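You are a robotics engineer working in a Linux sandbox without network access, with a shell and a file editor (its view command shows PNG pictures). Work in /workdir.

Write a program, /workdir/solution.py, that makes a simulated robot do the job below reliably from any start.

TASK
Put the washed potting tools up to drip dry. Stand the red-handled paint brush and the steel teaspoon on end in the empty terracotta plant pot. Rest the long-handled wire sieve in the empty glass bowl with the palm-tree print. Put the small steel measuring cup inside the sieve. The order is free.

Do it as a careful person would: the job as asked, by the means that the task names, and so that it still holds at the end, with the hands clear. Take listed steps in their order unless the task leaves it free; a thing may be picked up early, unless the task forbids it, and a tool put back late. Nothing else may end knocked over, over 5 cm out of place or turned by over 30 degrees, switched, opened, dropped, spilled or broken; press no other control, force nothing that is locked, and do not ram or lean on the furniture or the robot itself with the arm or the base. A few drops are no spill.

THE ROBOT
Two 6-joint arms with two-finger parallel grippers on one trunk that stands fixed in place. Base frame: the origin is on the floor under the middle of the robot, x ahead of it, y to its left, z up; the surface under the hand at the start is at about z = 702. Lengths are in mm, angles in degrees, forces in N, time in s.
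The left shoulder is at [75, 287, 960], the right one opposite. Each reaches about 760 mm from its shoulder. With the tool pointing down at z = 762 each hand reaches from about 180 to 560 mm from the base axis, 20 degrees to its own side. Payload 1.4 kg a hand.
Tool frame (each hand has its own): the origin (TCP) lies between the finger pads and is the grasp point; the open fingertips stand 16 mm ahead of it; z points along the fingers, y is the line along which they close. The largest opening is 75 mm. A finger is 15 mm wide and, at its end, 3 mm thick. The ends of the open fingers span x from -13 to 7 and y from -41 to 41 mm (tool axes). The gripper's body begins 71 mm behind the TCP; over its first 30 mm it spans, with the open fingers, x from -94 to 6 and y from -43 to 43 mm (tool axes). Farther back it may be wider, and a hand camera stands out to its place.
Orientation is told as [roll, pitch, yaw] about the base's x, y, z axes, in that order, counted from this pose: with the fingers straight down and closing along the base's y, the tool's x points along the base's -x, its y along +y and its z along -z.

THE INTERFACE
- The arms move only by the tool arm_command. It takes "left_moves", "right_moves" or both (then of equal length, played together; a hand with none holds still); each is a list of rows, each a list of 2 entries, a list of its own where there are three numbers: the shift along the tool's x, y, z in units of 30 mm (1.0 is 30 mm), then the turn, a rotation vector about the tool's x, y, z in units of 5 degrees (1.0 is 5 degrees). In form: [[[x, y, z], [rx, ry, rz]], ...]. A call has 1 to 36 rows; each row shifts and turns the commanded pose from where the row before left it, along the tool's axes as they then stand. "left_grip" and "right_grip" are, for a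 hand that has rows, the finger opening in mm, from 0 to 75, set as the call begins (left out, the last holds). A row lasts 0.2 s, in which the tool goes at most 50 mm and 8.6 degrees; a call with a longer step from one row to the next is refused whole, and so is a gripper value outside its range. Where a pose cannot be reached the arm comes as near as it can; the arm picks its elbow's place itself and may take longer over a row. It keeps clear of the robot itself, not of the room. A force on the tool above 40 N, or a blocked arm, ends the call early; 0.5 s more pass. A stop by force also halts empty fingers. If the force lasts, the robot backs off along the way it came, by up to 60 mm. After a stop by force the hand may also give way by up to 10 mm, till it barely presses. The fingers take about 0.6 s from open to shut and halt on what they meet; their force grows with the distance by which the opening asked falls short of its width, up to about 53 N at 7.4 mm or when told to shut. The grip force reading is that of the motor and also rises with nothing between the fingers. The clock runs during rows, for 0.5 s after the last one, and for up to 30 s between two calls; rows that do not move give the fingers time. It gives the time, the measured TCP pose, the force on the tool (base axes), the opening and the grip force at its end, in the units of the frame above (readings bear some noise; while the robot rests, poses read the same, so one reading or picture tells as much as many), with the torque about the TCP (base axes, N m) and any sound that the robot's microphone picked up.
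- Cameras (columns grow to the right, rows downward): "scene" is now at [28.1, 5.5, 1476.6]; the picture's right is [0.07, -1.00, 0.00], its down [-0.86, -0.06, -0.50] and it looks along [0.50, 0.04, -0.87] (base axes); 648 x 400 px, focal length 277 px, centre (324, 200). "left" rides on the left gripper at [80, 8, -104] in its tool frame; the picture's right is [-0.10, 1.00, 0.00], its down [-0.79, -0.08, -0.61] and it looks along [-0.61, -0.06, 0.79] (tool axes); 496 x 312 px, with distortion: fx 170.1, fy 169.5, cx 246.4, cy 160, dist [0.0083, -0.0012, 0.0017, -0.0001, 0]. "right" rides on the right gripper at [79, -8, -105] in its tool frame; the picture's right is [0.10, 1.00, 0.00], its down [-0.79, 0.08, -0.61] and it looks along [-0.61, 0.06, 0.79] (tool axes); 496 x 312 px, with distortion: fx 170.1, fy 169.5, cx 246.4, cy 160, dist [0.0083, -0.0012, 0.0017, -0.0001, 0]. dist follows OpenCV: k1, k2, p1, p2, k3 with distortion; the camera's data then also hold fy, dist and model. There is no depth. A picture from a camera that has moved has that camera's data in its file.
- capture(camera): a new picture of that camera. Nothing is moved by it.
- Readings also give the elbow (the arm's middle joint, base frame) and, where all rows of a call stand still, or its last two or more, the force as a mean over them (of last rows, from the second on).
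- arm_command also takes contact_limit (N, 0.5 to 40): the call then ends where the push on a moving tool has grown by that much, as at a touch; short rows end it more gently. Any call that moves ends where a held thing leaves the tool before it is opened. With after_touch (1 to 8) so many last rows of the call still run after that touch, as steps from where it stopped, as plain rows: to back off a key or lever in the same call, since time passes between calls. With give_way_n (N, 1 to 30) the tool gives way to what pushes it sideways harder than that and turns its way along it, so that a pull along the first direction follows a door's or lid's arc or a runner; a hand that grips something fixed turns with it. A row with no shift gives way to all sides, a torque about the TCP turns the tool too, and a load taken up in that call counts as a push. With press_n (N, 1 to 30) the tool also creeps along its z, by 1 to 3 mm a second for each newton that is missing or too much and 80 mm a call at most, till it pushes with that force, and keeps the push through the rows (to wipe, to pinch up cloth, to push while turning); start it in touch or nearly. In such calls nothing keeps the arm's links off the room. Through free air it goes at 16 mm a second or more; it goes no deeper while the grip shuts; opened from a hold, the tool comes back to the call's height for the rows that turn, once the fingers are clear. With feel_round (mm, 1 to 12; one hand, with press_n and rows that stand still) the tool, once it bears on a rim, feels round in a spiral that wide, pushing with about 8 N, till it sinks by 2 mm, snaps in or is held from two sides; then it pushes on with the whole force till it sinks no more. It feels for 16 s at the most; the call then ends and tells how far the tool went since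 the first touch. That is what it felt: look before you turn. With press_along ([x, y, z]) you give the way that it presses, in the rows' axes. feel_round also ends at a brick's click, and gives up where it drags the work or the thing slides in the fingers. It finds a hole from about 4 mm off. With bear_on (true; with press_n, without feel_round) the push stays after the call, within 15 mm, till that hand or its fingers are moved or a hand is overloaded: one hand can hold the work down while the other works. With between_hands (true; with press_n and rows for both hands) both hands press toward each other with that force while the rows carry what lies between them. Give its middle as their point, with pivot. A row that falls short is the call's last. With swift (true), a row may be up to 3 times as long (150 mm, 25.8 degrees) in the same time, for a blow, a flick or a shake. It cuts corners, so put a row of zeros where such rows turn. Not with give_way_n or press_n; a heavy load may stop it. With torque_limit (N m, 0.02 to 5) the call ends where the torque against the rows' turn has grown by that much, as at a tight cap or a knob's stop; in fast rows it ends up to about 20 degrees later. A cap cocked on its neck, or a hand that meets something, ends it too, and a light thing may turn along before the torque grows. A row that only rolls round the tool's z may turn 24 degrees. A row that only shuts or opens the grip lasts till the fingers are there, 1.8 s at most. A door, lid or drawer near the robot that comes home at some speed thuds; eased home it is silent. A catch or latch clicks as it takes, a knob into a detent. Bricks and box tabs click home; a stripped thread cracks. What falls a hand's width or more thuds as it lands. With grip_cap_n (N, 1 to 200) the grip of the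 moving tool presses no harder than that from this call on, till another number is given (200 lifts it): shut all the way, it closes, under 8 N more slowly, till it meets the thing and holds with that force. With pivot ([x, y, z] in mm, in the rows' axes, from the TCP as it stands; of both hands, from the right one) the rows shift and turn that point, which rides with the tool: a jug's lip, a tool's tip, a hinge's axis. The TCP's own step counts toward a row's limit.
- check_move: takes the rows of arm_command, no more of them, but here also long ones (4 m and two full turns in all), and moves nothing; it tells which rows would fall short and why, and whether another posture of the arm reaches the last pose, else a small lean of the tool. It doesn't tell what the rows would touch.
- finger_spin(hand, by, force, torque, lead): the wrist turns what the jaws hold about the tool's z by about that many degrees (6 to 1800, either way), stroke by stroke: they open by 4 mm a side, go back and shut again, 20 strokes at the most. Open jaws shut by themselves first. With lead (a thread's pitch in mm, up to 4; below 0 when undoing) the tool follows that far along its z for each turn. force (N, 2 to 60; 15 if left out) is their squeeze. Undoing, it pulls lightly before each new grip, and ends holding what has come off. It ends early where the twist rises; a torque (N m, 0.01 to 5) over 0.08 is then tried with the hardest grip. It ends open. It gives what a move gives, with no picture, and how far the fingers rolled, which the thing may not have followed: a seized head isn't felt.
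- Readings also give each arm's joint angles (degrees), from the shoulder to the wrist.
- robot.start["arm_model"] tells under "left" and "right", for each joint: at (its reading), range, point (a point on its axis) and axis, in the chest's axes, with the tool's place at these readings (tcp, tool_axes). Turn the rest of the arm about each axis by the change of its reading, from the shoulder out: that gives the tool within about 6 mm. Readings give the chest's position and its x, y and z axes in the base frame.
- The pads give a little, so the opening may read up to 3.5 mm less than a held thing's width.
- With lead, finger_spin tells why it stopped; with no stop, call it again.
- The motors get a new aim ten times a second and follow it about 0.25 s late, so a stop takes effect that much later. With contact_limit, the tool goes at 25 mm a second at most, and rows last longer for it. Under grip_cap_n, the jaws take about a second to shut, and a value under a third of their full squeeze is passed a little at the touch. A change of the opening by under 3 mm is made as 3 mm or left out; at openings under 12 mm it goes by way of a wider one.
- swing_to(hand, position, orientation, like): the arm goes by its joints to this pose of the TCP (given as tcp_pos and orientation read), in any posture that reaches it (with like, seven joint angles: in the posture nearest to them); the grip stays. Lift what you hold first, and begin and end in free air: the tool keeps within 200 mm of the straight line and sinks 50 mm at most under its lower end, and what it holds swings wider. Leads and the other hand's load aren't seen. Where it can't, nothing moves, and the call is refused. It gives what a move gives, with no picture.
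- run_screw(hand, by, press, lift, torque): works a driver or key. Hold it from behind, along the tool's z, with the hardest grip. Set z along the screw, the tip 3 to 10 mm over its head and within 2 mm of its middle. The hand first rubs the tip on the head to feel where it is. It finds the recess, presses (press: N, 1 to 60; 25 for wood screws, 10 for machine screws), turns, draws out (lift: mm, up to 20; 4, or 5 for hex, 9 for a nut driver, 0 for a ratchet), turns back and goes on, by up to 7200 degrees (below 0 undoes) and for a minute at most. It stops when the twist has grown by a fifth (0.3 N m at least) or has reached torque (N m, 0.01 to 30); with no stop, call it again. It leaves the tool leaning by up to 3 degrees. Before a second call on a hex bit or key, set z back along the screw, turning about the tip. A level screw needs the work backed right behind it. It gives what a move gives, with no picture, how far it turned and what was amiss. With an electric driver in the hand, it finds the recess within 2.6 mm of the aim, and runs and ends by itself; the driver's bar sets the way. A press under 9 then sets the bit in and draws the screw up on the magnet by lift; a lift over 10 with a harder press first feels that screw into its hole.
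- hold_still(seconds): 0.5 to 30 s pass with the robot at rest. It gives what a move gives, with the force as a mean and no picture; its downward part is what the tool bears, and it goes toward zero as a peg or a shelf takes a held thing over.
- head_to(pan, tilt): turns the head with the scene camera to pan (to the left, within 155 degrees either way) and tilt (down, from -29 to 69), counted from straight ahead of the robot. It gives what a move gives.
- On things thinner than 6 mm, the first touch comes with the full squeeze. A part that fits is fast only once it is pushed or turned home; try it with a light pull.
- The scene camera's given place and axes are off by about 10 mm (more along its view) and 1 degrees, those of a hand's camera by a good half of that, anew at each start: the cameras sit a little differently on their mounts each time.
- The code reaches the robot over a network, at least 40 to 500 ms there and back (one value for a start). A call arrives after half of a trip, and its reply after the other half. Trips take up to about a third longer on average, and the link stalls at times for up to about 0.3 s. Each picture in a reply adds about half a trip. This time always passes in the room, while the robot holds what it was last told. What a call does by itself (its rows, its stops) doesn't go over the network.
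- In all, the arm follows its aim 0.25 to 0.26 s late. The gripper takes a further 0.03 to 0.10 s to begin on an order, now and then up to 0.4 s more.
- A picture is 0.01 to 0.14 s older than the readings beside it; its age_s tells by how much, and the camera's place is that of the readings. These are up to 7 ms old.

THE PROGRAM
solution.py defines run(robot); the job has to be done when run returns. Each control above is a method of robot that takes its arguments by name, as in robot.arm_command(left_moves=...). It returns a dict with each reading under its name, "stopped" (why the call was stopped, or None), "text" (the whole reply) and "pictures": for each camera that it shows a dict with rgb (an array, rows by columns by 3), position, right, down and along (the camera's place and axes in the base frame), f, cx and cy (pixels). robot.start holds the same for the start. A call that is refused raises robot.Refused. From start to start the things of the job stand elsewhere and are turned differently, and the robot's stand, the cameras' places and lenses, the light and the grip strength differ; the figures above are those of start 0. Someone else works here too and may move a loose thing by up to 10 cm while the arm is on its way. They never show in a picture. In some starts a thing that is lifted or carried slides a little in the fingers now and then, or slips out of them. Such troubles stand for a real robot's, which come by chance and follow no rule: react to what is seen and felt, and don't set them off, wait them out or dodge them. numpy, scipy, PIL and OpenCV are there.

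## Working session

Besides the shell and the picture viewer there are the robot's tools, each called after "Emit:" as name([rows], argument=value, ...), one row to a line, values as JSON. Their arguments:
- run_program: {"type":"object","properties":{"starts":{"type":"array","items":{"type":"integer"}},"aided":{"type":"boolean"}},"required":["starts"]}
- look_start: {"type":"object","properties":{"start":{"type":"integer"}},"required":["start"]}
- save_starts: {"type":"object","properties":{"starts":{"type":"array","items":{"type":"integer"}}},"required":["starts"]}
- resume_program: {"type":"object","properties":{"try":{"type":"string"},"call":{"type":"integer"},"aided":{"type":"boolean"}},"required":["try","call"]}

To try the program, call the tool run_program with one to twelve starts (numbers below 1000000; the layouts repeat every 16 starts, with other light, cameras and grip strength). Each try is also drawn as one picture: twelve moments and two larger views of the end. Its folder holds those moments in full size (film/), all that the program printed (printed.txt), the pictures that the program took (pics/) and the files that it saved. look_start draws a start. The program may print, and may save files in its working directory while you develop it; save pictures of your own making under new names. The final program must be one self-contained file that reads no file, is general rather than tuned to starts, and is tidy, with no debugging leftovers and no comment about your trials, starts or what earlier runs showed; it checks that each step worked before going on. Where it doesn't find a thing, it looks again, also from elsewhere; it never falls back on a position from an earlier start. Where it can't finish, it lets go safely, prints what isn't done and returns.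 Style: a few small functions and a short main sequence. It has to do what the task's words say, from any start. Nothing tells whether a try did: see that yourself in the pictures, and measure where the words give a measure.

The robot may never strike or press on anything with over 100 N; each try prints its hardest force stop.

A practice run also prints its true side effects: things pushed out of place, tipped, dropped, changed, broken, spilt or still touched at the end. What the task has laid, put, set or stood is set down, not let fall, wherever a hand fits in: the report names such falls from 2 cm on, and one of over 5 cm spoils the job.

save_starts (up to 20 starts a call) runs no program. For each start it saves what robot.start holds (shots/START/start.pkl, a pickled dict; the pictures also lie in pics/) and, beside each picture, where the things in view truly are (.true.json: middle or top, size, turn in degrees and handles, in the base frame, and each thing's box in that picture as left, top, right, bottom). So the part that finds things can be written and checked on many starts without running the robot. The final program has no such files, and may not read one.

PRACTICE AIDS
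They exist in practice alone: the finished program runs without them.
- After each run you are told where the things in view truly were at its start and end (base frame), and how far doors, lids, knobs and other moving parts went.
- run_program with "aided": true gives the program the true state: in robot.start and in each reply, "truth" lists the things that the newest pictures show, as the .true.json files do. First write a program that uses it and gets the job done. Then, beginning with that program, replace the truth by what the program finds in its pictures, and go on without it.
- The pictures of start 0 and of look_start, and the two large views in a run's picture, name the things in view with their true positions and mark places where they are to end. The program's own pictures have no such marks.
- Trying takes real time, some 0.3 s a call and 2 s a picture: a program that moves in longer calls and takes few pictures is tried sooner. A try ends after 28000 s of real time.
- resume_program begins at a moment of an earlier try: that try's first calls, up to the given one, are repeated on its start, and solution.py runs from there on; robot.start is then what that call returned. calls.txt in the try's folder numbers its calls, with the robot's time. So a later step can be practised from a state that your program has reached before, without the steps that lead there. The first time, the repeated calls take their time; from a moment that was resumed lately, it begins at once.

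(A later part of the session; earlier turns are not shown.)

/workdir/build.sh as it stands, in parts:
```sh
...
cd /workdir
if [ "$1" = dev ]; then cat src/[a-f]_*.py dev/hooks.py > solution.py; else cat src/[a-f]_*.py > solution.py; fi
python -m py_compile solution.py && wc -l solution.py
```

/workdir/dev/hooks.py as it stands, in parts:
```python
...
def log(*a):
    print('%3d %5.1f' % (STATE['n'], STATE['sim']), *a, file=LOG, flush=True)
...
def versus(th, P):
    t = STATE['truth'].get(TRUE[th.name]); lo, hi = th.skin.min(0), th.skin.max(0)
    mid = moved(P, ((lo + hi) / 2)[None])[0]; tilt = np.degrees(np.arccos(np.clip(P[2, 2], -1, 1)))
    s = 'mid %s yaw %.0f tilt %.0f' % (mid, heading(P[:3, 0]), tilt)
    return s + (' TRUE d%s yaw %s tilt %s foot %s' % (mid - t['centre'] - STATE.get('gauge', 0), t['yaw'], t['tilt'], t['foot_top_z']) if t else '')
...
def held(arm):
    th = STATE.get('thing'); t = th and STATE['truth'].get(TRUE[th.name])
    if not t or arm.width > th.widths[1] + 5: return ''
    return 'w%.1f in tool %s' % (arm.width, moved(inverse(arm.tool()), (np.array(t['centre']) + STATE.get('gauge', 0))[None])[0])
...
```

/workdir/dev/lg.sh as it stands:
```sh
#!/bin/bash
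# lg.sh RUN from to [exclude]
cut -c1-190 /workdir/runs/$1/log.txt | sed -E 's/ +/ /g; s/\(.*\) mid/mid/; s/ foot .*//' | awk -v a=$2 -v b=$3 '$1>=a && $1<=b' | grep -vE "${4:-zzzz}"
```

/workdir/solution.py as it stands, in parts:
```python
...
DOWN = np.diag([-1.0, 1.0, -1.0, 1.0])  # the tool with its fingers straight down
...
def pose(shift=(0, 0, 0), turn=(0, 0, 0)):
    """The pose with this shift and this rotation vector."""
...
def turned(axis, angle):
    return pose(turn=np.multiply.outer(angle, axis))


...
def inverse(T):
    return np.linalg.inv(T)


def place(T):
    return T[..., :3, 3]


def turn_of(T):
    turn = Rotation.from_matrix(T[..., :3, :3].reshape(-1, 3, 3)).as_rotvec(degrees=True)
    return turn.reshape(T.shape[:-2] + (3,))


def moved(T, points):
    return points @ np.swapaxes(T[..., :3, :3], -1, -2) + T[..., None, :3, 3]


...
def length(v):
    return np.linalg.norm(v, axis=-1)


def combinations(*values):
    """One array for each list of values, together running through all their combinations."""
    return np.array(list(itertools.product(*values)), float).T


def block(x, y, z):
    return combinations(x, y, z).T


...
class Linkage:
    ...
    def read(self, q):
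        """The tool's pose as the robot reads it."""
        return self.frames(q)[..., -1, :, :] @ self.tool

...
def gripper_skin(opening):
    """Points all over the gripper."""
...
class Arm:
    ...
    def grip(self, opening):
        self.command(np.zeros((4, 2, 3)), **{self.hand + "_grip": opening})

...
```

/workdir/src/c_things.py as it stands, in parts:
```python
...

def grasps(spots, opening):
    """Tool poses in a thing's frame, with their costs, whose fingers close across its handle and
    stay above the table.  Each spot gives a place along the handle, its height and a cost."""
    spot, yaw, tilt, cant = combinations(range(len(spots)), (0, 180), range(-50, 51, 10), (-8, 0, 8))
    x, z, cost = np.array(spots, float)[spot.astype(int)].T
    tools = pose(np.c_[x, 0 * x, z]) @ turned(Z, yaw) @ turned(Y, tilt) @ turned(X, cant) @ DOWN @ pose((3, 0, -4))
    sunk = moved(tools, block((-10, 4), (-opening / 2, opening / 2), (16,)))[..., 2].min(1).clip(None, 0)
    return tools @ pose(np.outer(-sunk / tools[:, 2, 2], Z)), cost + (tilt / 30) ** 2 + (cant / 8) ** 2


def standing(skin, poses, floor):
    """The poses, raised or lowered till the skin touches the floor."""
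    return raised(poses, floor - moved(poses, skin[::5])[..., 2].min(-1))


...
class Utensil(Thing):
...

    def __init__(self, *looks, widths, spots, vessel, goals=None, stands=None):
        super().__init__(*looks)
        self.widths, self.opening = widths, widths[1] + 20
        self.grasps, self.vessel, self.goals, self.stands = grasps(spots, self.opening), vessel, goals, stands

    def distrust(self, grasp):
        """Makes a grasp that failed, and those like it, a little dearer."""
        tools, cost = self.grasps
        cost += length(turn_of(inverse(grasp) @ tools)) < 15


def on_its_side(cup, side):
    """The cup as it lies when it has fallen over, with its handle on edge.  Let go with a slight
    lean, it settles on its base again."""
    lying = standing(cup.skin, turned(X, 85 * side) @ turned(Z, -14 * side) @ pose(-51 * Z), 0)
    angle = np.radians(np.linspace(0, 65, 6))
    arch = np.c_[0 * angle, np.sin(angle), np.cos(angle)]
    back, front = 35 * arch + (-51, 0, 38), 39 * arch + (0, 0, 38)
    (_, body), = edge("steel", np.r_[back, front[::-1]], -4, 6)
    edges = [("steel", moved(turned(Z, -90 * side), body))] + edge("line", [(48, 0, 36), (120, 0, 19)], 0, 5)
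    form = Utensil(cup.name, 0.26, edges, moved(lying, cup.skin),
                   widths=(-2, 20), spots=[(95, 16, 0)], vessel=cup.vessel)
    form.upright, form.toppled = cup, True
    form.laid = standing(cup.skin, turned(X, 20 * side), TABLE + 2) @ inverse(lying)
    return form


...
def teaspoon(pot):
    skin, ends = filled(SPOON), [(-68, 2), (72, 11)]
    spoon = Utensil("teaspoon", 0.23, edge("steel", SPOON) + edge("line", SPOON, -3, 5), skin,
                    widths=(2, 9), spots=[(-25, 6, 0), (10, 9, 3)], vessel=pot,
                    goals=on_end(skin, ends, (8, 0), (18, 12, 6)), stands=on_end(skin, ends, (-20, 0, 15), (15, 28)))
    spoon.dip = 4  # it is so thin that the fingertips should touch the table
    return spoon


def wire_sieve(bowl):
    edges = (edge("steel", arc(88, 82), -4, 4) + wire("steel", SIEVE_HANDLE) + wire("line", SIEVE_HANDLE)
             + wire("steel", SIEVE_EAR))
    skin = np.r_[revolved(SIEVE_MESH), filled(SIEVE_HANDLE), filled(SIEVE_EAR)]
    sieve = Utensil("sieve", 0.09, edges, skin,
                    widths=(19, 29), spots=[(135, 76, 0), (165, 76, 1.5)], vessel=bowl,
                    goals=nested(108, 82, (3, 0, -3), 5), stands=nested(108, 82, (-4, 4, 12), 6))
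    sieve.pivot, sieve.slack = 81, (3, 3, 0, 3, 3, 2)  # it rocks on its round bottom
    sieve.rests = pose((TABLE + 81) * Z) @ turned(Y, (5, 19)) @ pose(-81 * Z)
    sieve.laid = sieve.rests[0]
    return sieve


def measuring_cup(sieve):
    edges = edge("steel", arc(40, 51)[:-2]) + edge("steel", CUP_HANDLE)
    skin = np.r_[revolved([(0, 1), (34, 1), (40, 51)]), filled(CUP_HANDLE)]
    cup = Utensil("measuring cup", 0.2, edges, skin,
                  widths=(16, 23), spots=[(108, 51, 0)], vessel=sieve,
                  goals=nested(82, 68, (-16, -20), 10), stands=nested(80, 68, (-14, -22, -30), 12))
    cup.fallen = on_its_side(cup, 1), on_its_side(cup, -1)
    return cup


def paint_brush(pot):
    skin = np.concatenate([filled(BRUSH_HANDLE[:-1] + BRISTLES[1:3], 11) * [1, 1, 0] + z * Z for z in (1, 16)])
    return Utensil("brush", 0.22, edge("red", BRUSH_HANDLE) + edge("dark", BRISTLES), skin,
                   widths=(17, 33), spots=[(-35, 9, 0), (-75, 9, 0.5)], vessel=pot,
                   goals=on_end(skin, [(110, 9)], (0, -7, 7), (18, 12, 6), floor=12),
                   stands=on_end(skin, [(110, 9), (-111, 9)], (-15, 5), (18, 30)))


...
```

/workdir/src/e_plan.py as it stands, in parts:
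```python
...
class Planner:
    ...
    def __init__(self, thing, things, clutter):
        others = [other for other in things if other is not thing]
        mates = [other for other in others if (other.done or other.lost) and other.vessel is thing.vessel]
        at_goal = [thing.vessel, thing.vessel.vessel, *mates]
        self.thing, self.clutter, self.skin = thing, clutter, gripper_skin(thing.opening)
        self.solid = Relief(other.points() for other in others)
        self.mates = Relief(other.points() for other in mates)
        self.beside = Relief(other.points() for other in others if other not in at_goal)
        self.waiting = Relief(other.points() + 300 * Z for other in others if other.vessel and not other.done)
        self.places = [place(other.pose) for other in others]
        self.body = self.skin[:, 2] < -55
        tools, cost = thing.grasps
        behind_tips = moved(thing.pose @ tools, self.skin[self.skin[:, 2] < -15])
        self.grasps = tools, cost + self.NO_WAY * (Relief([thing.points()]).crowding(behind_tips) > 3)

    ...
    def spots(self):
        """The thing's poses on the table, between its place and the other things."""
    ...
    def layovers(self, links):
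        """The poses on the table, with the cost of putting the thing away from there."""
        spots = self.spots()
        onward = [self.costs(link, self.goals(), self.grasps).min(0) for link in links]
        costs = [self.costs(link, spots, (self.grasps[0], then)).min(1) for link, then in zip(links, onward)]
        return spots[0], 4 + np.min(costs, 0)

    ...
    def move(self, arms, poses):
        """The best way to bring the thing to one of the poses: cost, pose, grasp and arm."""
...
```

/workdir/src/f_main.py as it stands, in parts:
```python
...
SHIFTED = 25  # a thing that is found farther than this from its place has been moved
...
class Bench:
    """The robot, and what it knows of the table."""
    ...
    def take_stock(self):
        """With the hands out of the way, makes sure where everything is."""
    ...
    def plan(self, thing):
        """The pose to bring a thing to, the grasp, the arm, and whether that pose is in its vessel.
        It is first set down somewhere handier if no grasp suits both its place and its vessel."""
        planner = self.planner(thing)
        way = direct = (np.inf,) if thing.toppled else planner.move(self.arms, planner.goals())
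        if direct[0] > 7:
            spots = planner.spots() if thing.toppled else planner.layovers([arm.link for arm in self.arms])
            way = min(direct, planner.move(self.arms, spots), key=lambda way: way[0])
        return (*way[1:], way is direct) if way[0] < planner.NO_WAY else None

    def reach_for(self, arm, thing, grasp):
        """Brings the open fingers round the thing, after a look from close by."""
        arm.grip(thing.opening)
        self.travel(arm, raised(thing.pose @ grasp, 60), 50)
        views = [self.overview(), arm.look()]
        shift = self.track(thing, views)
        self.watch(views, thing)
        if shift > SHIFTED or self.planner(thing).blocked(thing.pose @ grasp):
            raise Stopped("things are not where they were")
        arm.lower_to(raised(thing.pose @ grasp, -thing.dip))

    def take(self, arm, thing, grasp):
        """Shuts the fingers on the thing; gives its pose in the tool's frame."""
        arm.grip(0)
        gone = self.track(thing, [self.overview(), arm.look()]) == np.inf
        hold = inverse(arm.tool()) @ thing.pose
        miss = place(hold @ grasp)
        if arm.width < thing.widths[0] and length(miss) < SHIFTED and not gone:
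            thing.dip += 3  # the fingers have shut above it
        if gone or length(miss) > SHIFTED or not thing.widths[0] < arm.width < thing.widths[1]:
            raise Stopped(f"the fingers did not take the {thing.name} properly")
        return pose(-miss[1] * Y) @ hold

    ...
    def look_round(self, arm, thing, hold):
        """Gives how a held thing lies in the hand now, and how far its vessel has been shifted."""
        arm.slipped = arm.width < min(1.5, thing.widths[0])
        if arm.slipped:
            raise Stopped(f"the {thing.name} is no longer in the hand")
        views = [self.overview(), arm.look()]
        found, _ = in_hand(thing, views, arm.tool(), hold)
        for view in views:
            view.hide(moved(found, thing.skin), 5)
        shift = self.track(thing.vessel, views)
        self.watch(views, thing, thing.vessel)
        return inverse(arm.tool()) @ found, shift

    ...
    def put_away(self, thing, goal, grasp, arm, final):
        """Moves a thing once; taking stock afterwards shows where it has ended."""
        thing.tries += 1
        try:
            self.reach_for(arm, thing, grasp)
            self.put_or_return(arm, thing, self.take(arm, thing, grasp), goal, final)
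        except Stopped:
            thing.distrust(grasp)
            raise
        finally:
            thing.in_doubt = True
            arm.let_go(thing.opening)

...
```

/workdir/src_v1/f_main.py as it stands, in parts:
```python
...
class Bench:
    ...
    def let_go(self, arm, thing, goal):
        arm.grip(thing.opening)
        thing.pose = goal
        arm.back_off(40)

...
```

```bash
cd /workdir && rm -rf src_v5 && cp -r src src_v5 && python - <<'EOF'
def sub(path, old, new):
    s = open(path).read()
    assert s.count(old) == 1, (path, old, s.count(old))
    open(path, 'w').write(s.replace(old, new))
c = 'src/c_things.py'
s = open(c).read()
i, j = s.index('def grasps(spots, opening):'), s.index('def standing(')
s = s[:i] + '''def on_handle(*spots):
    """Frames with their costs; each spot gives a place along a handle, its height and a cost."""
    x, z, cost = np.array(spots, float).T
    return pose(np.c_[x, 0 * x, z]), cost


def on_rim(radius, z):
    """Frames with their costs, along a round rim and away from its handle."""
    return turned(Z, range(60, 301, 30)) @ pose((radius, 0, z), 90 * Z), np.zeros(9)


class Grip:
    """One way to take a thing.  Its grasps are tool poses in the thing's frame, with their costs,
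    whose fingers close along the y of one of the spots' frames and stay above the table."""

    def __init__(self, spots, widths):
        """The fingers should halt between the two widths."""
        self.widths, self.opening = widths, widths[1] + 20
        spot, yaw, tilt, cant = combinations(range(len(spots[0])), (0, 180), range(-50, 51, 10), (-8, 0, 8))
        frames, cost = (values[spot.astype(int)] for values in spots)
        tools = frames @ turned(Z, yaw) @ turned(Y, tilt) @ turned(X, cant) @ DOWN @ pose((3, 0, -4))
        tips = moved(tools, block((-10, 4), (-self.opening / 2, self.opening / 2), (16,)))
        self.tools = tools @ pose(np.outer(-tips[..., 2].min(1).clip(None, 0) / tools[:, 2, 2], Z))
        self.cost = cost + (tilt / 30) ** 2 + (cant / 8) ** 2

    def distrust(self, grasp):
        """Makes a grasp that failed, and those like it, a little dearer."""
        self.cost += length(turn_of(inverse(grasp) @ self.tools)) < 15


''' + s[j:]
open(c, 'w').write(s)
sub(c, '''    def __init__(self, *looks, widths, spots, vessel, goals=None, stands=None):
        super().__init__(*looks)
        self.widths, self.opening = widths, widths[1] + 20
        self.grasps, self.vessel, self.goals, self.stands = grasps(spots, self.opening), vessel, goals, stands

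    def distrust(self, grasp):
        """Makes a grasp that failed, and those like it, a little dearer."""
        tools, cost = self.grasps
        cost += length(turn_of(inverse(grasp) @ tools)) < 15
''', '''    def __init__(self, *looks, vessel, grips, goals=None, stands=None):
        """The first grip is the usual one; the last serves to fetch the thing from a tight place."""
        super().__init__(*looks)
        self.vessel, self.grips, self.grip, self.goals, self.stands = vessel, grips, grips[0], goals, stands
''')
sub(c, '''moved(lying, cup.skin),
                   widths=(-2, 20), spots=[(95, 16, 0)], vessel=cup.vessel)
''', '''moved(lying, cup.skin), vessel=cup.vessel,
                   grips=[Grip(on_handle((95, 16, 0)), (-2, 20))])
''')
sub(c, ''', skin,
                    widths=(2, 9), spots=[(-25, 6, 0), (10, 9, 3)], vessel=pot,
''', ''', skin, vessel=pot,
                    grips=[Grip(on_handle((-25, 6, 0), (10, 9, 3)), (2, 9)), Grip(on_handle((-55, 3, 0)), (3, 12)),
                           Grip(on_handle((48, 9, 0)), (20, 32))],
''')
sub(c, ''', skin,
                    widths=(19, 29), spots=[(135, 76, 0), (165, 76, 1.5)], vessel=bowl,
''', ''', skin, vessel=bowl,
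                    grips=[Grip(on_handle((135, 76, 0), (165, 76, 1.5)), (19, 29)), Grip(on_rim(84, 78), (-2, 14))],
''')
sub(c, ''', skin,
                  widths=(16, 23), spots=[(108, 51, 0)], vessel=sieve,
''', ''', skin, vessel=sieve,
                  grips=[Grip(on_handle((108, 51, 0)), (16, 23)), Grip(on_rim(39, 43), (-2, 8))],
''')
sub(c, ''', skin,
                   widths=(17, 33), spots=[(-35, 9, 0), (-75, 9, 0.5)], vessel=pot,
''', ''', skin, vessel=pot,
                   grips=[Grip(on_handle((-35, 9, 0), (-75, 9, 0.5)), (17, 33)), Grip(on_handle((35, 9, 0)), (42, 53))],
''')
sub(c, '''The first grip is the usual one; the last serves to fetch''', '''The first grip is the usual one; the others serve to fetch''')

e = 'src/e_plan.py'
sub(e, 'gripper_skin(thing.opening)', 'gripper_skin(thing.grip.opening)')
sub(e, 'tools, cost = thing.grasps\n', 'tools, cost = thing.grip.tools, thing.grip.cost\n')

f = 'src/f_main.py'
sub(f, '''        It is first set down somewhere handier if no grasp suits both its place and its vessel."""
        planner = self.planner(thing)
''', '''        It is first set down somewhere handier if no usual grasp suits both its place and its vessel."""
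        thing.grip = thing.grips[0]
        planner = self.planner(thing)
''')
sub(f, '''            way = min(direct, planner.move(self.arms, spots), key=lambda way: way[0])
''', '''            for grip in thing.grips:
                thing.grip = grip
                way = min(direct, self.planner(thing).move(self.arms, spots), key=lambda way: way[0])
                if way[0] < planner.NO_WAY:
                    break
''')
sub(f, 'arm.grip(thing.opening)', 'arm.grip(thing.grip.opening)')
sub(f, '''        miss = place(hold @ grasp)
        if arm.width < thing.widths[0] and length(miss) < SHIFTED and not gone:
''', '''        miss, (thinnest, thickest) = place(hold @ grasp), thing.grip.widths
        if arm.width < thinnest and length(miss) < SHIFTED and not gone:
''')
sub(f, 'not thing.widths[0] < arm.width < thing.widths[1]:', 'not thinnest < arm.width < thickest:')
sub(f, 'min(1.5, thing.widths[0])', 'min(1.5, thing.grip.widths[0])')
sub(f, 'thing.distrust(grasp)', 'thing.grip.distrust(grasp)')
sub(f, 'arm.let_go(thing.opening)', 'arm.let_go(thing.grip.opening)')
sub('dev/hooks.py', 'th.widths[1]', 'th.grip.widths[1]')
EOF
cat > dev/sparetest.py <<'EOF'

def _run(robot):
    """Moves each utensil about the table with each spare grip."""
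    rnd = np.random.default_rng(int(abs(robot.start['left_tcp_pos'][0]) * 10))
    bench = Bench(robot); bench.take_stock()
    for k, g in ((4, 1), (2, 1), (2, 2), (5, 1), (3, 1), (4, 1)):
        thing = bench.things[k]
        if thing.lost or thing.toppled: log('!! SKIP', thing.name); continue
        try:
            thing.grip = thing.grips[0]
            poses, cost = bench.planner(thing).layovers([arm.link for arm in bench.arms])
            thing.grip = thing.grips[g]; thing.grip.cost += rnd.random(len(thing.grip.cost)) * 2
            cost, goal, grasp, arm = bench.planner(thing).move(bench.arms, (poses, cost + rnd.random(len(cost)) * 3))
            log('!! SPARE', thing.name, g, 'cost %.1f' % cost, 'goal', versus(thing, goal))
            if cost < 30: bench.put_away(thing, goal, grasp, arm, False)
        except Stopped as e: log('!! failed', e)
        bench.take_stock()
        log('!! AFTER', versus(thing, goal))
EOF
./build.sh dev && cat dev/sparetest.py >> solution.py && awk 'length>120 {print FILENAME":"FNR": "length}' src/*.py
```

```text
1283 solution.py
```

Emit:
run_program(starts=[77,78,80], aided=true)

```text
start 77: the program ran to its end; ended at 516 s after 214 calls; force stops 0; side effects: none; picture: runs/024_start77/film.png
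truly, at the start (base frame, mm): paint brush middle [406.0, -220.0, 710.0], turned 65.0 degrees; clay plant pot middle [582.0, -267.0, 759.0], turned 10.0 degrees; teaspoon middle [480.0, 38.0, 709.0], turned -102.0 degrees; sieve middle [550.0, 230.0, 748.0], turned 0.0 degrees; medium palm-print bowl middle [620.0, 0.0, 742.0], turned -90.0 degrees; measuring cup middle [380.0, 8.0, 728.0], turned -90.0 degrees; flour scoop middle [370.0, -500.0, 723.0], turned -90.0 degrees; wooden spoon middle [470.0, -500.0, 710.0], turned -90.0 degrees; small nursery pot middle [380.0, -730.0, 744.0], turned -90.0 degrees; kitchen scale tare button middle [599.0, -530.0, 721.0], slid to -0.0 (shut 0.0, open 2.0)
truly, at the end (base frame, mm): paint brush middle [400.0, -219.0, 710.0], turned 62.0 degrees; clay plant pot middle [582.0, -267.0, 759.0], turned 10.0 degrees; teaspoon middle [472.0, 3.0, 709.0], turned 100.0 degrees; sieve middle [421.0, 230.0, 748.0], turned 179.0 degrees; medium palm-print bowl middle [620.0, 0.0, 742.0], turned -90.0 degrees; measuring cup middle [359.0, -36.0, 728.0], turned -117.0 degrees; flour scoop middle [370.0, -500.0, 723.0], turned -90.0 degrees; wooden spoon middle [470.0, -500.0, 710.0], turned -90.0 degrees; small nursery pot middle [380.0, -730.0, 744.0], turned -90.0 degrees
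truly, parts that move: kitchen scale tare button slides from 0 (shut) to 2 (open) mm: -0 at the start, -0 to -0 on the way, -0 at the end; left table drawer slides from 0 (shut) to 300 (open) mm: 0 at the start, 0 to 0 on the way, 0 at the end; right table drawer slides from 0 (shut) to 300 (open) mm: 0 at the start, 0 to 0 on the way, 0 at the end

start 78: the program ran to its end; ended at 377 s after 177 calls; force stops 0; side effects: none; picture: runs/024_start78/film.png
truly, at the start (base frame, mm): paint brush middle [351.0, -162.0, 710.0], turned 102.0 degrees; clay plant pot middle [487.0, -125.0, 759.0], turned -91.0 degrees; teaspoon middle [420.0, 70.0, 709.0], turned -90.0 degrees; sieve middle [392.0, 349.0, 748.0], turned 79.0 degrees; medium palm-print bowl middle [570.0, 50.0, 742.0], turned -90.0 degrees; measuring cup middle [323.0, 59.0, 728.0], turned -68.0 degrees; left table drawer middle [455.0, 207.0, 597.0], slid to 0.0 (shut 0.0, open 300.0)
truly, at the end (base frame, mm): paint brush middle [349.0, -165.0, 710.0], turned 99.0 degrees; clay plant pot middle [487.0, -125.0, 759.0], turned -91.0 degrees; teaspoon middle [420.0, 70.0, 709.0], turned -90.0 degrees; sieve middle [350.0, 333.0, 748.0], turned 120.0 degrees; medium palm-print bowl middle [570.0, 50.0, 742.0], turned -90.0 degrees; measuring cup middle [319.0, 66.0, 728.0], turned -60.0 degrees; flour scoop middle [320.0, -450.0, 723.0], turned -90.0 degrees; small nursery pot middle [330.0, -680.0, 744.0], turned -90.0 degrees; wooden spoon middle [420.0, -450.0, 710.0], turned -90.0 degrees; kitchen scale tare button middle [549.0, -480.0, 721.0], slid to -0.0 (shut 0.0, open 2.0)
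truly, parts that move: left table drawer slides from 0 (shut) to 300 (open) mm: 0 at the start, 0 to 0 on the way, 0 at the end; kitchen scale tare button slides from 0 (shut) to 2 (open) mm: -0 at the start, -0 to -0 on the way, -0 at the end; right table drawer slides from 0 (shut) to 300 (open) mm: 0 at the start, 0 to 0 on the way, 0 at the end

start 80: the program ran to its end; ended at 564 s after 255 calls; force stops 0; side effects: none; picture: runs/024_start80/film.png
truly, at the start (base frame, mm): paint brush middle [303.0, -252.0, 710.0], turned -88.0 degrees; clay plant pot middle [480.0, -293.0, 759.0], turned -70.0 degrees; teaspoon middle [378.0, -4.0, 709.0], turned 84.0 degrees; sieve middle [388.0, 296.0, 748.0], turned 99.0 degrees; medium palm-print bowl middle [520.0, -50.0, 742.0], turned -90.0 degrees; measuring cup middle [272.0, -10.0, 728.0], turned 68.0 degrees; left table drawer middle [405.0, 107.0, 597.0], slid to 0.0 (shut 0.0, open 300.0)
truly, at the end (base frame, mm): paint brush middle [304.0, -250.0, 710.0], turned 83.0 degrees; clay plant pot middle [480.0, -293.0, 759.0], turned -70.0 degrees; teaspoon middle [401.0, 81.0, 709.0], turned 1.0 degrees; sieve middle [353.0, 184.0, 741.0], turned -138.0 degrees; medium palm-print bowl middle [520.0, -50.0, 742.0], turned -90.0 degrees; measuring cup middle [324.0, -19.0, 728.0], turned 33.0 degrees; flour scoop middle [270.0, -550.0, 723.0], turned -90.0 degrees; wooden spoon middle [370.0, -550.0, 710.0], turned -90.0 degrees; small nursery pot middle [280.0, -780.0, 744.0], turned -90.0 degrees; kitchen scale tare button middle [499.0, -580.0, 721.0], slid to -0.0 (shut 0.0, open 2.0); right table drawer middle [405.0, -488.0, 597.0], slid to 0.0 (shut 0.0, open 300.0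)
truly, parts that move: left table drawer slides from 0 (shut) to 300 (open) mm: 0 at the start, 0 to 0 on the way, 0 at the end; kitchen scale tare button slides from 0 (shut) to 2 (open) mm: -0 at the start, -0 to -0 on the way, -0 at the end; right table drawer slides from 0 (shut) to 300 (open) mm: 0 at the start, 0 to 0 on the way, 0 at the end
```

```bash
cd /workdir && for s in 77 78 80; do echo == $s; dev/lg.sh 024_start$s 33 400 'table|vessel|nudge|level|missing| shift [a-z ]* [0-9]$| \. lag|plan|aim| hand ' | cut -c1-150; done
```

```text
== 77
 33 85.3 !! SPARE measuring cup 1 cost 13.4 goal mid [338.4 24.4 728. ] yaw -140 tilt 0 TRUE d[-33.3 15.2 0. ] yaw -90.0 tilt 0
 34 120.0 grip 28 -> 28.6 0.0 F [ 0.2 1.4 -0.3] 
 41 132.8 lowered [-3.1 1.7 -2.3] [0.3 0.8 0.1]
 42 134.5 grip 0 -> 5.8 53.8 F [-3.6 2.7 2.9] w5.8 in tool [-46.3 -53.4 20.8]
 44 134.5 shift measuring cup 14
 47 137.3 hold change [0.2 0.3 1.1] r[-0.9 1.5 -1.9]
 47 137.3 !! shift sieve 342
 50 144.3 hold change [ 4.1 -0.9 -2. ] r[ 1.6 4.7 -1. ]
 50 144.3 !! shift sieve inf
 53 148.4 hold change [-0. 0.1 0.3] r[-0.8 0.1 0.6]
 58 156.4 lowered [0. 0.2 3.4] [-0.2 -0.3 -0.2]
 60 158.5 grip 28 -> 28.6 0.1 F [-3. 3.4 1. ] 
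 80 214.5 !! AFTER mid [338.4 24.4 728. ] yaw -140 tilt 0 TRUE d[-6.3 47.2 0. ] yaw -145.0 tilt 0
 80 214.5 !! SPARE teaspoon 1 cost 14.3 goal mid [460.4 7.2 709. ] yaw 100 tilt 0 TRUE d[-11.3 -31.9 0. ] yaw -102.0 tilt 0
 81 224.7 grip 32 -> 32.3 0.1 F [ 1.4 1.7 -0.4] 
 88 238.5 lowered [ 0.5 -0.5 4.9] [ 0.1 -0.3 0.4]
 89 240.4 grip 0 -> 7.1 54.0 F [-0.5 0.3 2.5] w7.1 in tool [48.7 -0.2 -5.5]
 94 243.5 hold change [-1.7 -0.5 0.7] r[ 4.2 -1.1 -1.6]
 98 258.7 hold change [ 0.2 -2.8 2.4] r[-5.4 0.8 2.4]
103 266.3 lowered [-0.1 -1. -0.1] [ 0.1 -0.1 -0.1]
105 268.3 grip 32 -> 32.3 0.5 F [-1.5 1.4 2.4] 
117 302.1 !! AFTER mid [460.4 7.2 709. ] yaw 100 tilt 0 TRUE d[-3.3 3.1 0. ] yaw 100.0 tilt 0
117 302.1 !! SPARE teaspoon 2 cost inf goal mid [467.5 3.1 709. ] yaw 0 tilt 0 TRUE d[ 3.8 -1.1 0. ] yaw 100.0 tilt 0
118 302.1 !! AFTER mid [467.5 3.1 709. ] yaw 0 tilt 0 TRUE d[ 3.8 -1.1 0. ] yaw 100.0 tilt 0
118 302.1 !! SPARE brush 1 cost 5.6 goal mid [ 398.6 -218.6 710.5] yaw -80 tilt 0 TRUE d[0.9 0.2 0.5] yaw 65.0 tilt 0
119 314.9 grip 73 -> 75.1 0.1 F [ 0.6 -0.7 -0.1] 
126 327.6 lowered [ 1.5 -0.8 -0.8] [ 0.1 -0.2 0.2]
127 329.2 grip 0 -> 50.0 53.8 F [-0.7 -0.2 1.6] w50.0 in tool [29.7 1.5 -2.3]
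130 332.5 !! arm_command stopped in row 5 (right hand): the held thing left the tool; the commanded pose is now the []
131 334.4 grip 73 -> 72.8 0.0 F [-0.2 -0.8 -0.9] 
132 336.7 !! failed stopped in row 5 (right hand): the held thing left the tool; the commanded pose is now the measured one
142 363.0 !! AFTER mid [ 398.6 -218.6 710.5] yaw -80 tilt 0 TRUE d[ 6.9 -0.8 0.5] yaw 62.0 tilt 0
142 363.0 !! SPARE sieve 1 cost 5.2 goal mid [409.1 234.4 738.1] yaw 180 tilt 5 TRUE d[-132.6 3.2 -9.9] yaw 0.0 tilt 0
143 367.4 grip 34 -> 32.3 0.0 F [0.4 0.4 0.4] 
150 381.9 lowered [-0.5 -0.4 0.8] [ 0.4 -0. 0.1]
151 383.6 grip 0 -> 5.4 54.0 F [-1.5 -0.8 3.2] w5.4 in tool [ 2.8 151.7 32.3]
153 383.6 shift sieve 22
156 386.9 hold change [ 2. -1. 0.5] r[ 4.8 -1.9 2.8]
160 403.7 hold change [-2.2 2.6 2.3] r[ 0.8 0.2 -0. ]
165 411.6 lowered [ 1.4 -1. 5.7] [ 0.7 -0. 0.1]
167 413.6 grip 34 -> 34.0 0.1 F [-6.5 0.8 -0.3] 
178 441.0 !! AFTER mid [409.1 234.4 738.1] yaw 180 tilt 5 TRUE d[-3.6 3.2 -9.9] yaw 179.0 tilt 0
178 441.0 !! SPARE measuring cup 1 cost 13.1 goal mid [358.8 -35.7 728. ] yaw -120 tilt 0 TRUE d[ 14.1 -12.9 -0. ] yaw -145.0 tilt 0
179 447.3 grip 28 -> 28.2 0.1 F [2.9 0.9 0.7] 
187 462.9 lowered [-2.7 3.9 -2.4] [ 0.7 0.3 -0.1]
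188 464.8 grip 0 -> 4.8 54.2 F [-1. 2. 3.3] w4.8 in tool [-36.9 10.6 25.2]
190 464.8 shift measuring cup 18
193 467.6 hold change [-0.2 -0.4 0.2] r[-0.2 -1.4 0.7]
196 473.0 hold change [ 0.3 0.9 -1. ] r[ 2.3 0.6 -0. ]
201 481.2 lowered [-1.5 1.5 1.5] [ 0.1 0.4 -0.1]
203 483.3 grip 28 -> 27.9 0.1 F [-1.6 2. 2.3] 
214 515.7 !! AFTER mid [358.8 -35.7 728. ] yaw -120 tilt 0 TRUE d[ 8.1 -0.9 -0. ] yaw -117.0 tilt 0
214 515.7 end brush [400.0, -219.0, 710.0] tilt 0 [702.0, 719.0]
214 515.7 end teaspoon [472.0, 3.0, 709.0] tilt 0 [702.0, 716.0]
214 515.7 end measuring cup [359.0, -36.0, 728.0] tilt 0 [702.0, 754.0]
214 515.7 end sieve [421.0, 230.0, 748.0] tilt 0 [702.0, 795.0]
214 515.7 end glass bowl [620.0, 0.0, 742.0] tilt 0 [702.0, 783.0]
214 515.7 cpu 81
== 78
 33 82.7 !! SPARE measuring cup 1 cost 13.0 goal mid [344.8 71.6 728. ] yaw -40 tilt 0 TRUE d[15.1 11.7 -0. ] yaw -68.0 tilt 0
 34 116.8 grip 28 -> 28.4 0.1 F [1.3 0.7 0.4] 
 41 128.5 lowered [-0.3 -0.2 0.1] [-0.1 0.1 0.2]
 42 130.1 grip 0 -> 5.4 51.0 F [0.3 0.6 3.7] w5.4 in tool [-47.7 33.1 21.3]
 47 132.3 hold change [-0. -2. 0.1] r[ 4. -1.1 2.8]
 50 136.5 hold change [ 0. -0. -0.1] r[-0.8 0.3 0.1]
 55 143.1 lowered [-0.1 -0.6 0.1] [ 0. -0.2 -0. ]
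 57 144.8 grip 28 -> 28.2 0.0 F [-1.3 0.7 0.9] 
 68 173.3 !! AFTER mid [344.8 71.6 728. ] yaw -40 tilt 0 TRUE d[ 4.1 4.7 -0. ] yaw -44.0 tilt 0
 68 173.3 !! SPARE teaspoon 1 cost inf goal mid [428. 74.5 709. ] yaw 0 tilt 0 TRUE d[1.3 3.6 0. ] yaw -90.0 tilt 0
 69 173.3 !! AFTER mid [428. 74.5 709. ] yaw 0 tilt 0 TRUE d[1.3 3.6 0. ] yaw -90.0 tilt 0
 69 173.3 !! SPARE teaspoon 2 cost inf goal mid [428. 74.5 709. ] yaw 0 tilt 0 TRUE d[1.3 3.6 0. ] yaw -90.0 tilt 0
 70 173.3 !! AFTER mid [428. 74.5 709. ] yaw 0 tilt 0 TRUE d[1.3 3.6 0. ] yaw -90.0 tilt 0
 70 173.3 !! SPARE brush 1 cost 6.1 goal mid [ 360.5 -162.7 710.5] yaw 100 tilt 0 TRUE d[ 2.9 -1.6 0.5] yaw 102.0 tilt 0
 71 197.4 grip 73 -> 75.0 0.1 F [ 1.1 -0.7 0. ] 
 78 211.2 lowered [1.4 1.1 1. ] [ 0.3 -0.1 -0.2]
 79 213.1 grip 0 -> 50.0 51.4 F [-1.1 -0.1 2.3] w50.0 in tool [31.8 3.8 3.8]
 84 215.3 hold change [-0.9 1.3 -0.1] r[0.9 1.3 0.3]
 87 217.0 hold change [-0.4 -0. -0. ] r[-0.3 -0.4 -0.2]
 92 222.7 lowered [-2.1 -1.8 0.7] [-0.7 0.4 0.2]
 94 224.4 grip 73 -> 73.2 0.1 F [-0.9 -0.4 1.7] 
106 254.4 !! AFTER mid [ 360.5 -162.7 710.5] yaw 100 tilt 0 TRUE d[4.9 1.4 0.5] yaw 99.0 tilt 0
106 254.4 !! SPARE sieve 1 cost 5.3 goal mid [357.3 335.2 738.1] yaw 120 tilt 5 TRUE d[-41.3 -14.7 -9.9] yaw 79.0 tilt 0
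107 259.2 grip 34 -> 34.2 0.1 F [1.9 1. 1. ] 
114 269.8 lowered [ 1.4 -0.6 -1.2] [-0. 0.2 0.1]
115 271.4 grip 0 -> 5.7 50.7 F [-0.1 -0.4 5.2] w5.7 in tool [-35.5 135.1 38.2]
120 274.1 hold change [-0.2 -1.8 1. ] r[5.8 0.3 0.4]
123 278.8 hold change [-0.7 0.3 -0.2] r[0.4 0. 0.1]
128 285.1 lowered [0. 0.5 1.7] [-0.2 -0.1 -0. ]
130 287.3 grip 34 -> 34.3 0.1 F [0.4 0.2 0.3] 
141 310.4 !! AFTER mid [357.3 335.2 738.1] yaw 120 tilt 5 TRUE d[ 0.7 1.3 -9.9] yaw 120.0 tilt 3
141 310.4 !! SPARE measuring cup 1 cost 13.1 goal mid [330.8 59.3 728. ] yaw -60 tilt 0 TRUE d[-9.8 -7.6 0. ] yaw -44.0 tilt 0
142 316.4 grip 28 -> 28.3 0.1 F [ 0.5 0.1 -1.9] 
149 329.6 lowered [-1.5 1.6 -0.8] [0.1 0.1 0.1]
150 331.1 grip 0 -> 5.6 51.2 F [-1.6 0.4 4.3] w5.6 in tool [-31.7 69.6 22.1]
152 331.1 shift measuring cup 13
155 333.4 hold change [-2.4 -1.9 1.6] r[ 3.5 -1.3 0.8]
158 336.4 hold change [-0.6 0.1 0.5] r[-0.2 4.4 -0.5]
163 343.4 lowered [-1.6 2.3 -1.6] [ 0.6 0.3 -0.1]
165 345.1 grip 28 -> 27.8 0.0 F [-1.2 -0.7 0.5] 
177 377.2 !! AFTER mid [330.8 59.3 728. ] yaw -60 tilt 0 TRUE d[ 5.2 -7.6 0. ] yaw -60.0 tilt 0
177 377.2 end brush [349.0, -165.0, 710.0] tilt 0 [702.0, 719.0]
177 377.2 end teaspoon [420.0, 70.0, 709.0] tilt 0 [702.0, 716.0]
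177 377.2 end measuring cup [319.0, 66.0, 728.0] tilt 0 [702.0, 754.0]
177 377.2 end sieve [350.0, 333.0, 748.0] tilt 3 [698.0, 799.0]
177 377.2 end glass bowl [570.0, 50.0, 742.0] tilt 0 [702.0, 783.0]
177 377.2 cpu 80
== 80
 33 86.5 !! SPARE measuring cup 1 cost 12.8 goal mid [283.3 -28.5 728. ] yaw 40 tilt 0 TRUE d[ 16. -11.4 0. ] yaw 68.0 tilt 0
 34 120.5 grip 28 -> 28.1 0.0 F [0.8 1.7 0.9] 
 42 136.0 lowered [-0. -0.5 0.6] [-0. -0. 0.3]
 43 137.7 grip 0 -> 4.6 53.2 F [ 1.3 -0.9 2.9] w4.6 in tool [ 39.3 -43.7 13.6]
 45 137.7 shift measuring cup 14
 48 140.3 hold change [ 0.6 -1.5 -0.6] r[ 0. -1.2 -2.3]
 51 145.5 hold change [-0.3 -1.3 -0.4] r[-2.5 -1.9 0.1]
 54 148.8 hold change [-1.6 -0.7 0.9] r[0.4 0.3 0.7]
 59 156.3 lowered [ 1.8 -2.1 3.8] [-0.6 0. -0.1]
 61 158.3 grip 28 -> 28.5 0.1 F [-1. -0.7 0.9] 
 73 193.6 !! AFTER mid [283.3 -28.5 728. ] yaw 40 tilt 0 TRUE d[-32. -3.4 0. ] yaw 43.0 tilt 0
 73 193.6 !! SPARE teaspoon 1 cost 11.1 goal mid [387.1 65.6 709. ] yaw -20 tilt 0 TRUE d[13.8 76.7 -0. ] yaw 84.0 tilt 0
 74 205.4 grip 32 -> 31.5 0.1 F [1.7 0. 0.8] 
 81 218.9 lowered [-2.5 -0.9 2.8] [-0.5 0.3 0.1]
 82 220.6 grip 0 -> 8.0 53.1 F [-3.7 -2.7 5.1] w8.0 in tool [-58.5 -0.7 30.1]
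 88 226.1 hold change [ 0.4 -0.4 -0.1] r[ 1.5 0.3 -0.6]
 92 237.3 hold change [0.4 0.9 0. ] r[-1.1 0.1 0.1]
 95 240.8 hold change [-0.8 -0.1 -0.6] r[ 0.5 -0.6 0.1]
100 248.0 lowered [-2.1 -1.5 1.7] [ 0.3 0.3 -0. ]
102 249.9 grip 32 -> 31.9 0.0 F [-1.3 -1.7 2.5] 
113 281.0 !! AFTER mid [387.1 65.6 709. ] yaw -20 tilt 0 TRUE d[ -6.2 -10.3 -0. ] yaw 1.0 tilt 0
113 281.0 !! SPARE teaspoon 2 cost 18.6 goal mid [397.9 75.4 709. ] yaw 0 tilt 0 TRUE d[ 4.6 -0.5 0. ] yaw 1.0 tilt 0
114 292.0 grip 52 -> 52.4 0.0 F [3. 1.3 1.2] 
121 305.7 lowered [ 0.6 -1.2 -0.2] [ 0.1 -0.2 0.1]
122 307.4 grip 0 -> 27.0 53.2 F [-2. 1. 2.2] w27.0 in tool [44.8 1. 17.7]
127 310.9 hold change [ 0.2 -0.5 -0.1] r[-0.3 0.2 -0. ]
130 313.2 hold change [ 1.1 -0.4 1.9] r[-1.8 -0.7 -0.5]
135 321.6 lowered [ 2.5 -1.1 2.6] [ 0.4 -0.5 0.1]
137 323.6 grip 52 -> 52.1 0.1 F [-4.8 2.4 1.7] 
148 353.4 !! AFTER mid [397.9 75.4 709. ] yaw 0 tilt 0 TRUE d[1.6 1.5 0. ] yaw 1.0 tilt 0
148 353.4 !! SPARE brush 1 cost 5.4 goal mid [ 294.5 -260.1 710.5] yaw 80 tilt 0 TRUE d[-3.8 -1. 0.5] yaw -88.0 tilt 0
149 360.4 grip 73 -> 73.0 0.0 F [ 2.2 -1. 2.3] 
156 370.6 lowered [-1.4 0.5 0.2] [0.1 0. 0. ]
157 372.2 grip 0 -> 50.2 53.1 F [-1.8 0.2 0.7] w50.2 in tool [31.7 7.5 7.6]
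162 374.9 hold change [ 2.2 0.4 -2.5] r[ 2.4 -1.7 0.9]
166 389.9 hold change [ 0.6 -0.2 -1.2] r[2.4 3.3 0.2]
171 396.6 lowered [3.3 1.4 1.7] [ 0.4 -0.6 0.1]
173 398.6 grip 73 -> 73.0 0.2 F [-1.4 -0.4 0.6] 
184 426.9 !! AFTER mid [ 294.5 -260.1 710.5] yaw 80 tilt 0 TRUE d[-4.8 -3. 0.5] yaw 83.0 tilt 0
184 426.9 !! SPARE sieve 1 cost 5.1 goal mid [361. 184.5 738.1] yaw -140 tilt 5 TRUE d[ -22.3 -104.5 -9.9] yaw 99.0 tilt 0
185 431.1 grip 34 -> 34.2 0.0 F [-1.8 -2.2 -1.6] 
192 443.5 lowered [-2.9 0.2 -2.5] [0.6 0.5 0.2]
193 445.2 grip 0 -> 3.8 52.6 F [-1.1 0.9 3.8] w3.8 in tool [ 63.3 100.6 32. ]
198 448.7 hold change [ 1.2 -1.6 0.9] r[ 9.2 1.1 -1.1]
202 460.6 hold change [-0.2 2.3 -0.7] r[-2.7 6.3 0. ]
207 468.2 lowered [-0.2 -0.2 0.8] [-0.1 -0. 0.2]
209 470.2 grip 34 -> 34.2 0.0 F [-3.1 1.4 0.4] 
220 496.9 !! AFTER mid [361. 184.5 738.1] yaw -140 tilt 5 TRUE d[12.7 7.5 -2.9] yaw -138.0 tilt 15
220 496.9 !! SPARE measuring cup 1 cost 13.4 goal mid [316.9 -24.7 728. ] yaw 40 tilt 0 TRUE d[1.6 0.4 0. ] yaw 43.0 tilt 0
221 503.6 grip 28 -> 28.1 0.0 F [ 1. -0.1 0.4] 
228 516.2 lowered [1. 0.9 0.6] [-0. -0.2 0.1]
229 517.9 grip 0 -> 5.3 52.9 F [-0.1 -1.4 3. ] w5.3 in tool [-39.4 10.6 22.3]
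234 520.6 hold change [ 1.1 -0.5 0.3] r[ 0. 1.2 -0.1]
237 523.2 hold change [-1.3 0.9 -0.4] r[0.2 1. 0. ]
242 530.8 lowered [-0.7 0.3 2. ] [-0.1 0. 0.1]
244 532.8 grip 28 -> 28.1 0.1 F [-1.1 -0.8 2.2] 
255 564.1 !! AFTER mid [316.9 -24.7 728. ] yaw 40 tilt 0 TRUE d[-2.4 1.4 0. ] yaw 33.0 tilt 0
255 564.1 end brush [304.0, -250.0, 710.0] tilt 0 [702.0, 719.0]
255 564.1 end teaspoon [401.0, 81.0, 709.0] tilt 0 [702.0, 716.0]
255 564.1 end measuring cup [324.0, -19.0, 728.0] tilt 0 [702.0, 754.0]
255 564.1 end sieve [353.0, 184.0, 741.0] tilt 15 [648.0, 833.0]
255 564.1 end glass bowl [520.0, -50.0, 742.0] tilt 0 [702.0, 783.0]
255 564.1 cpu 89
```

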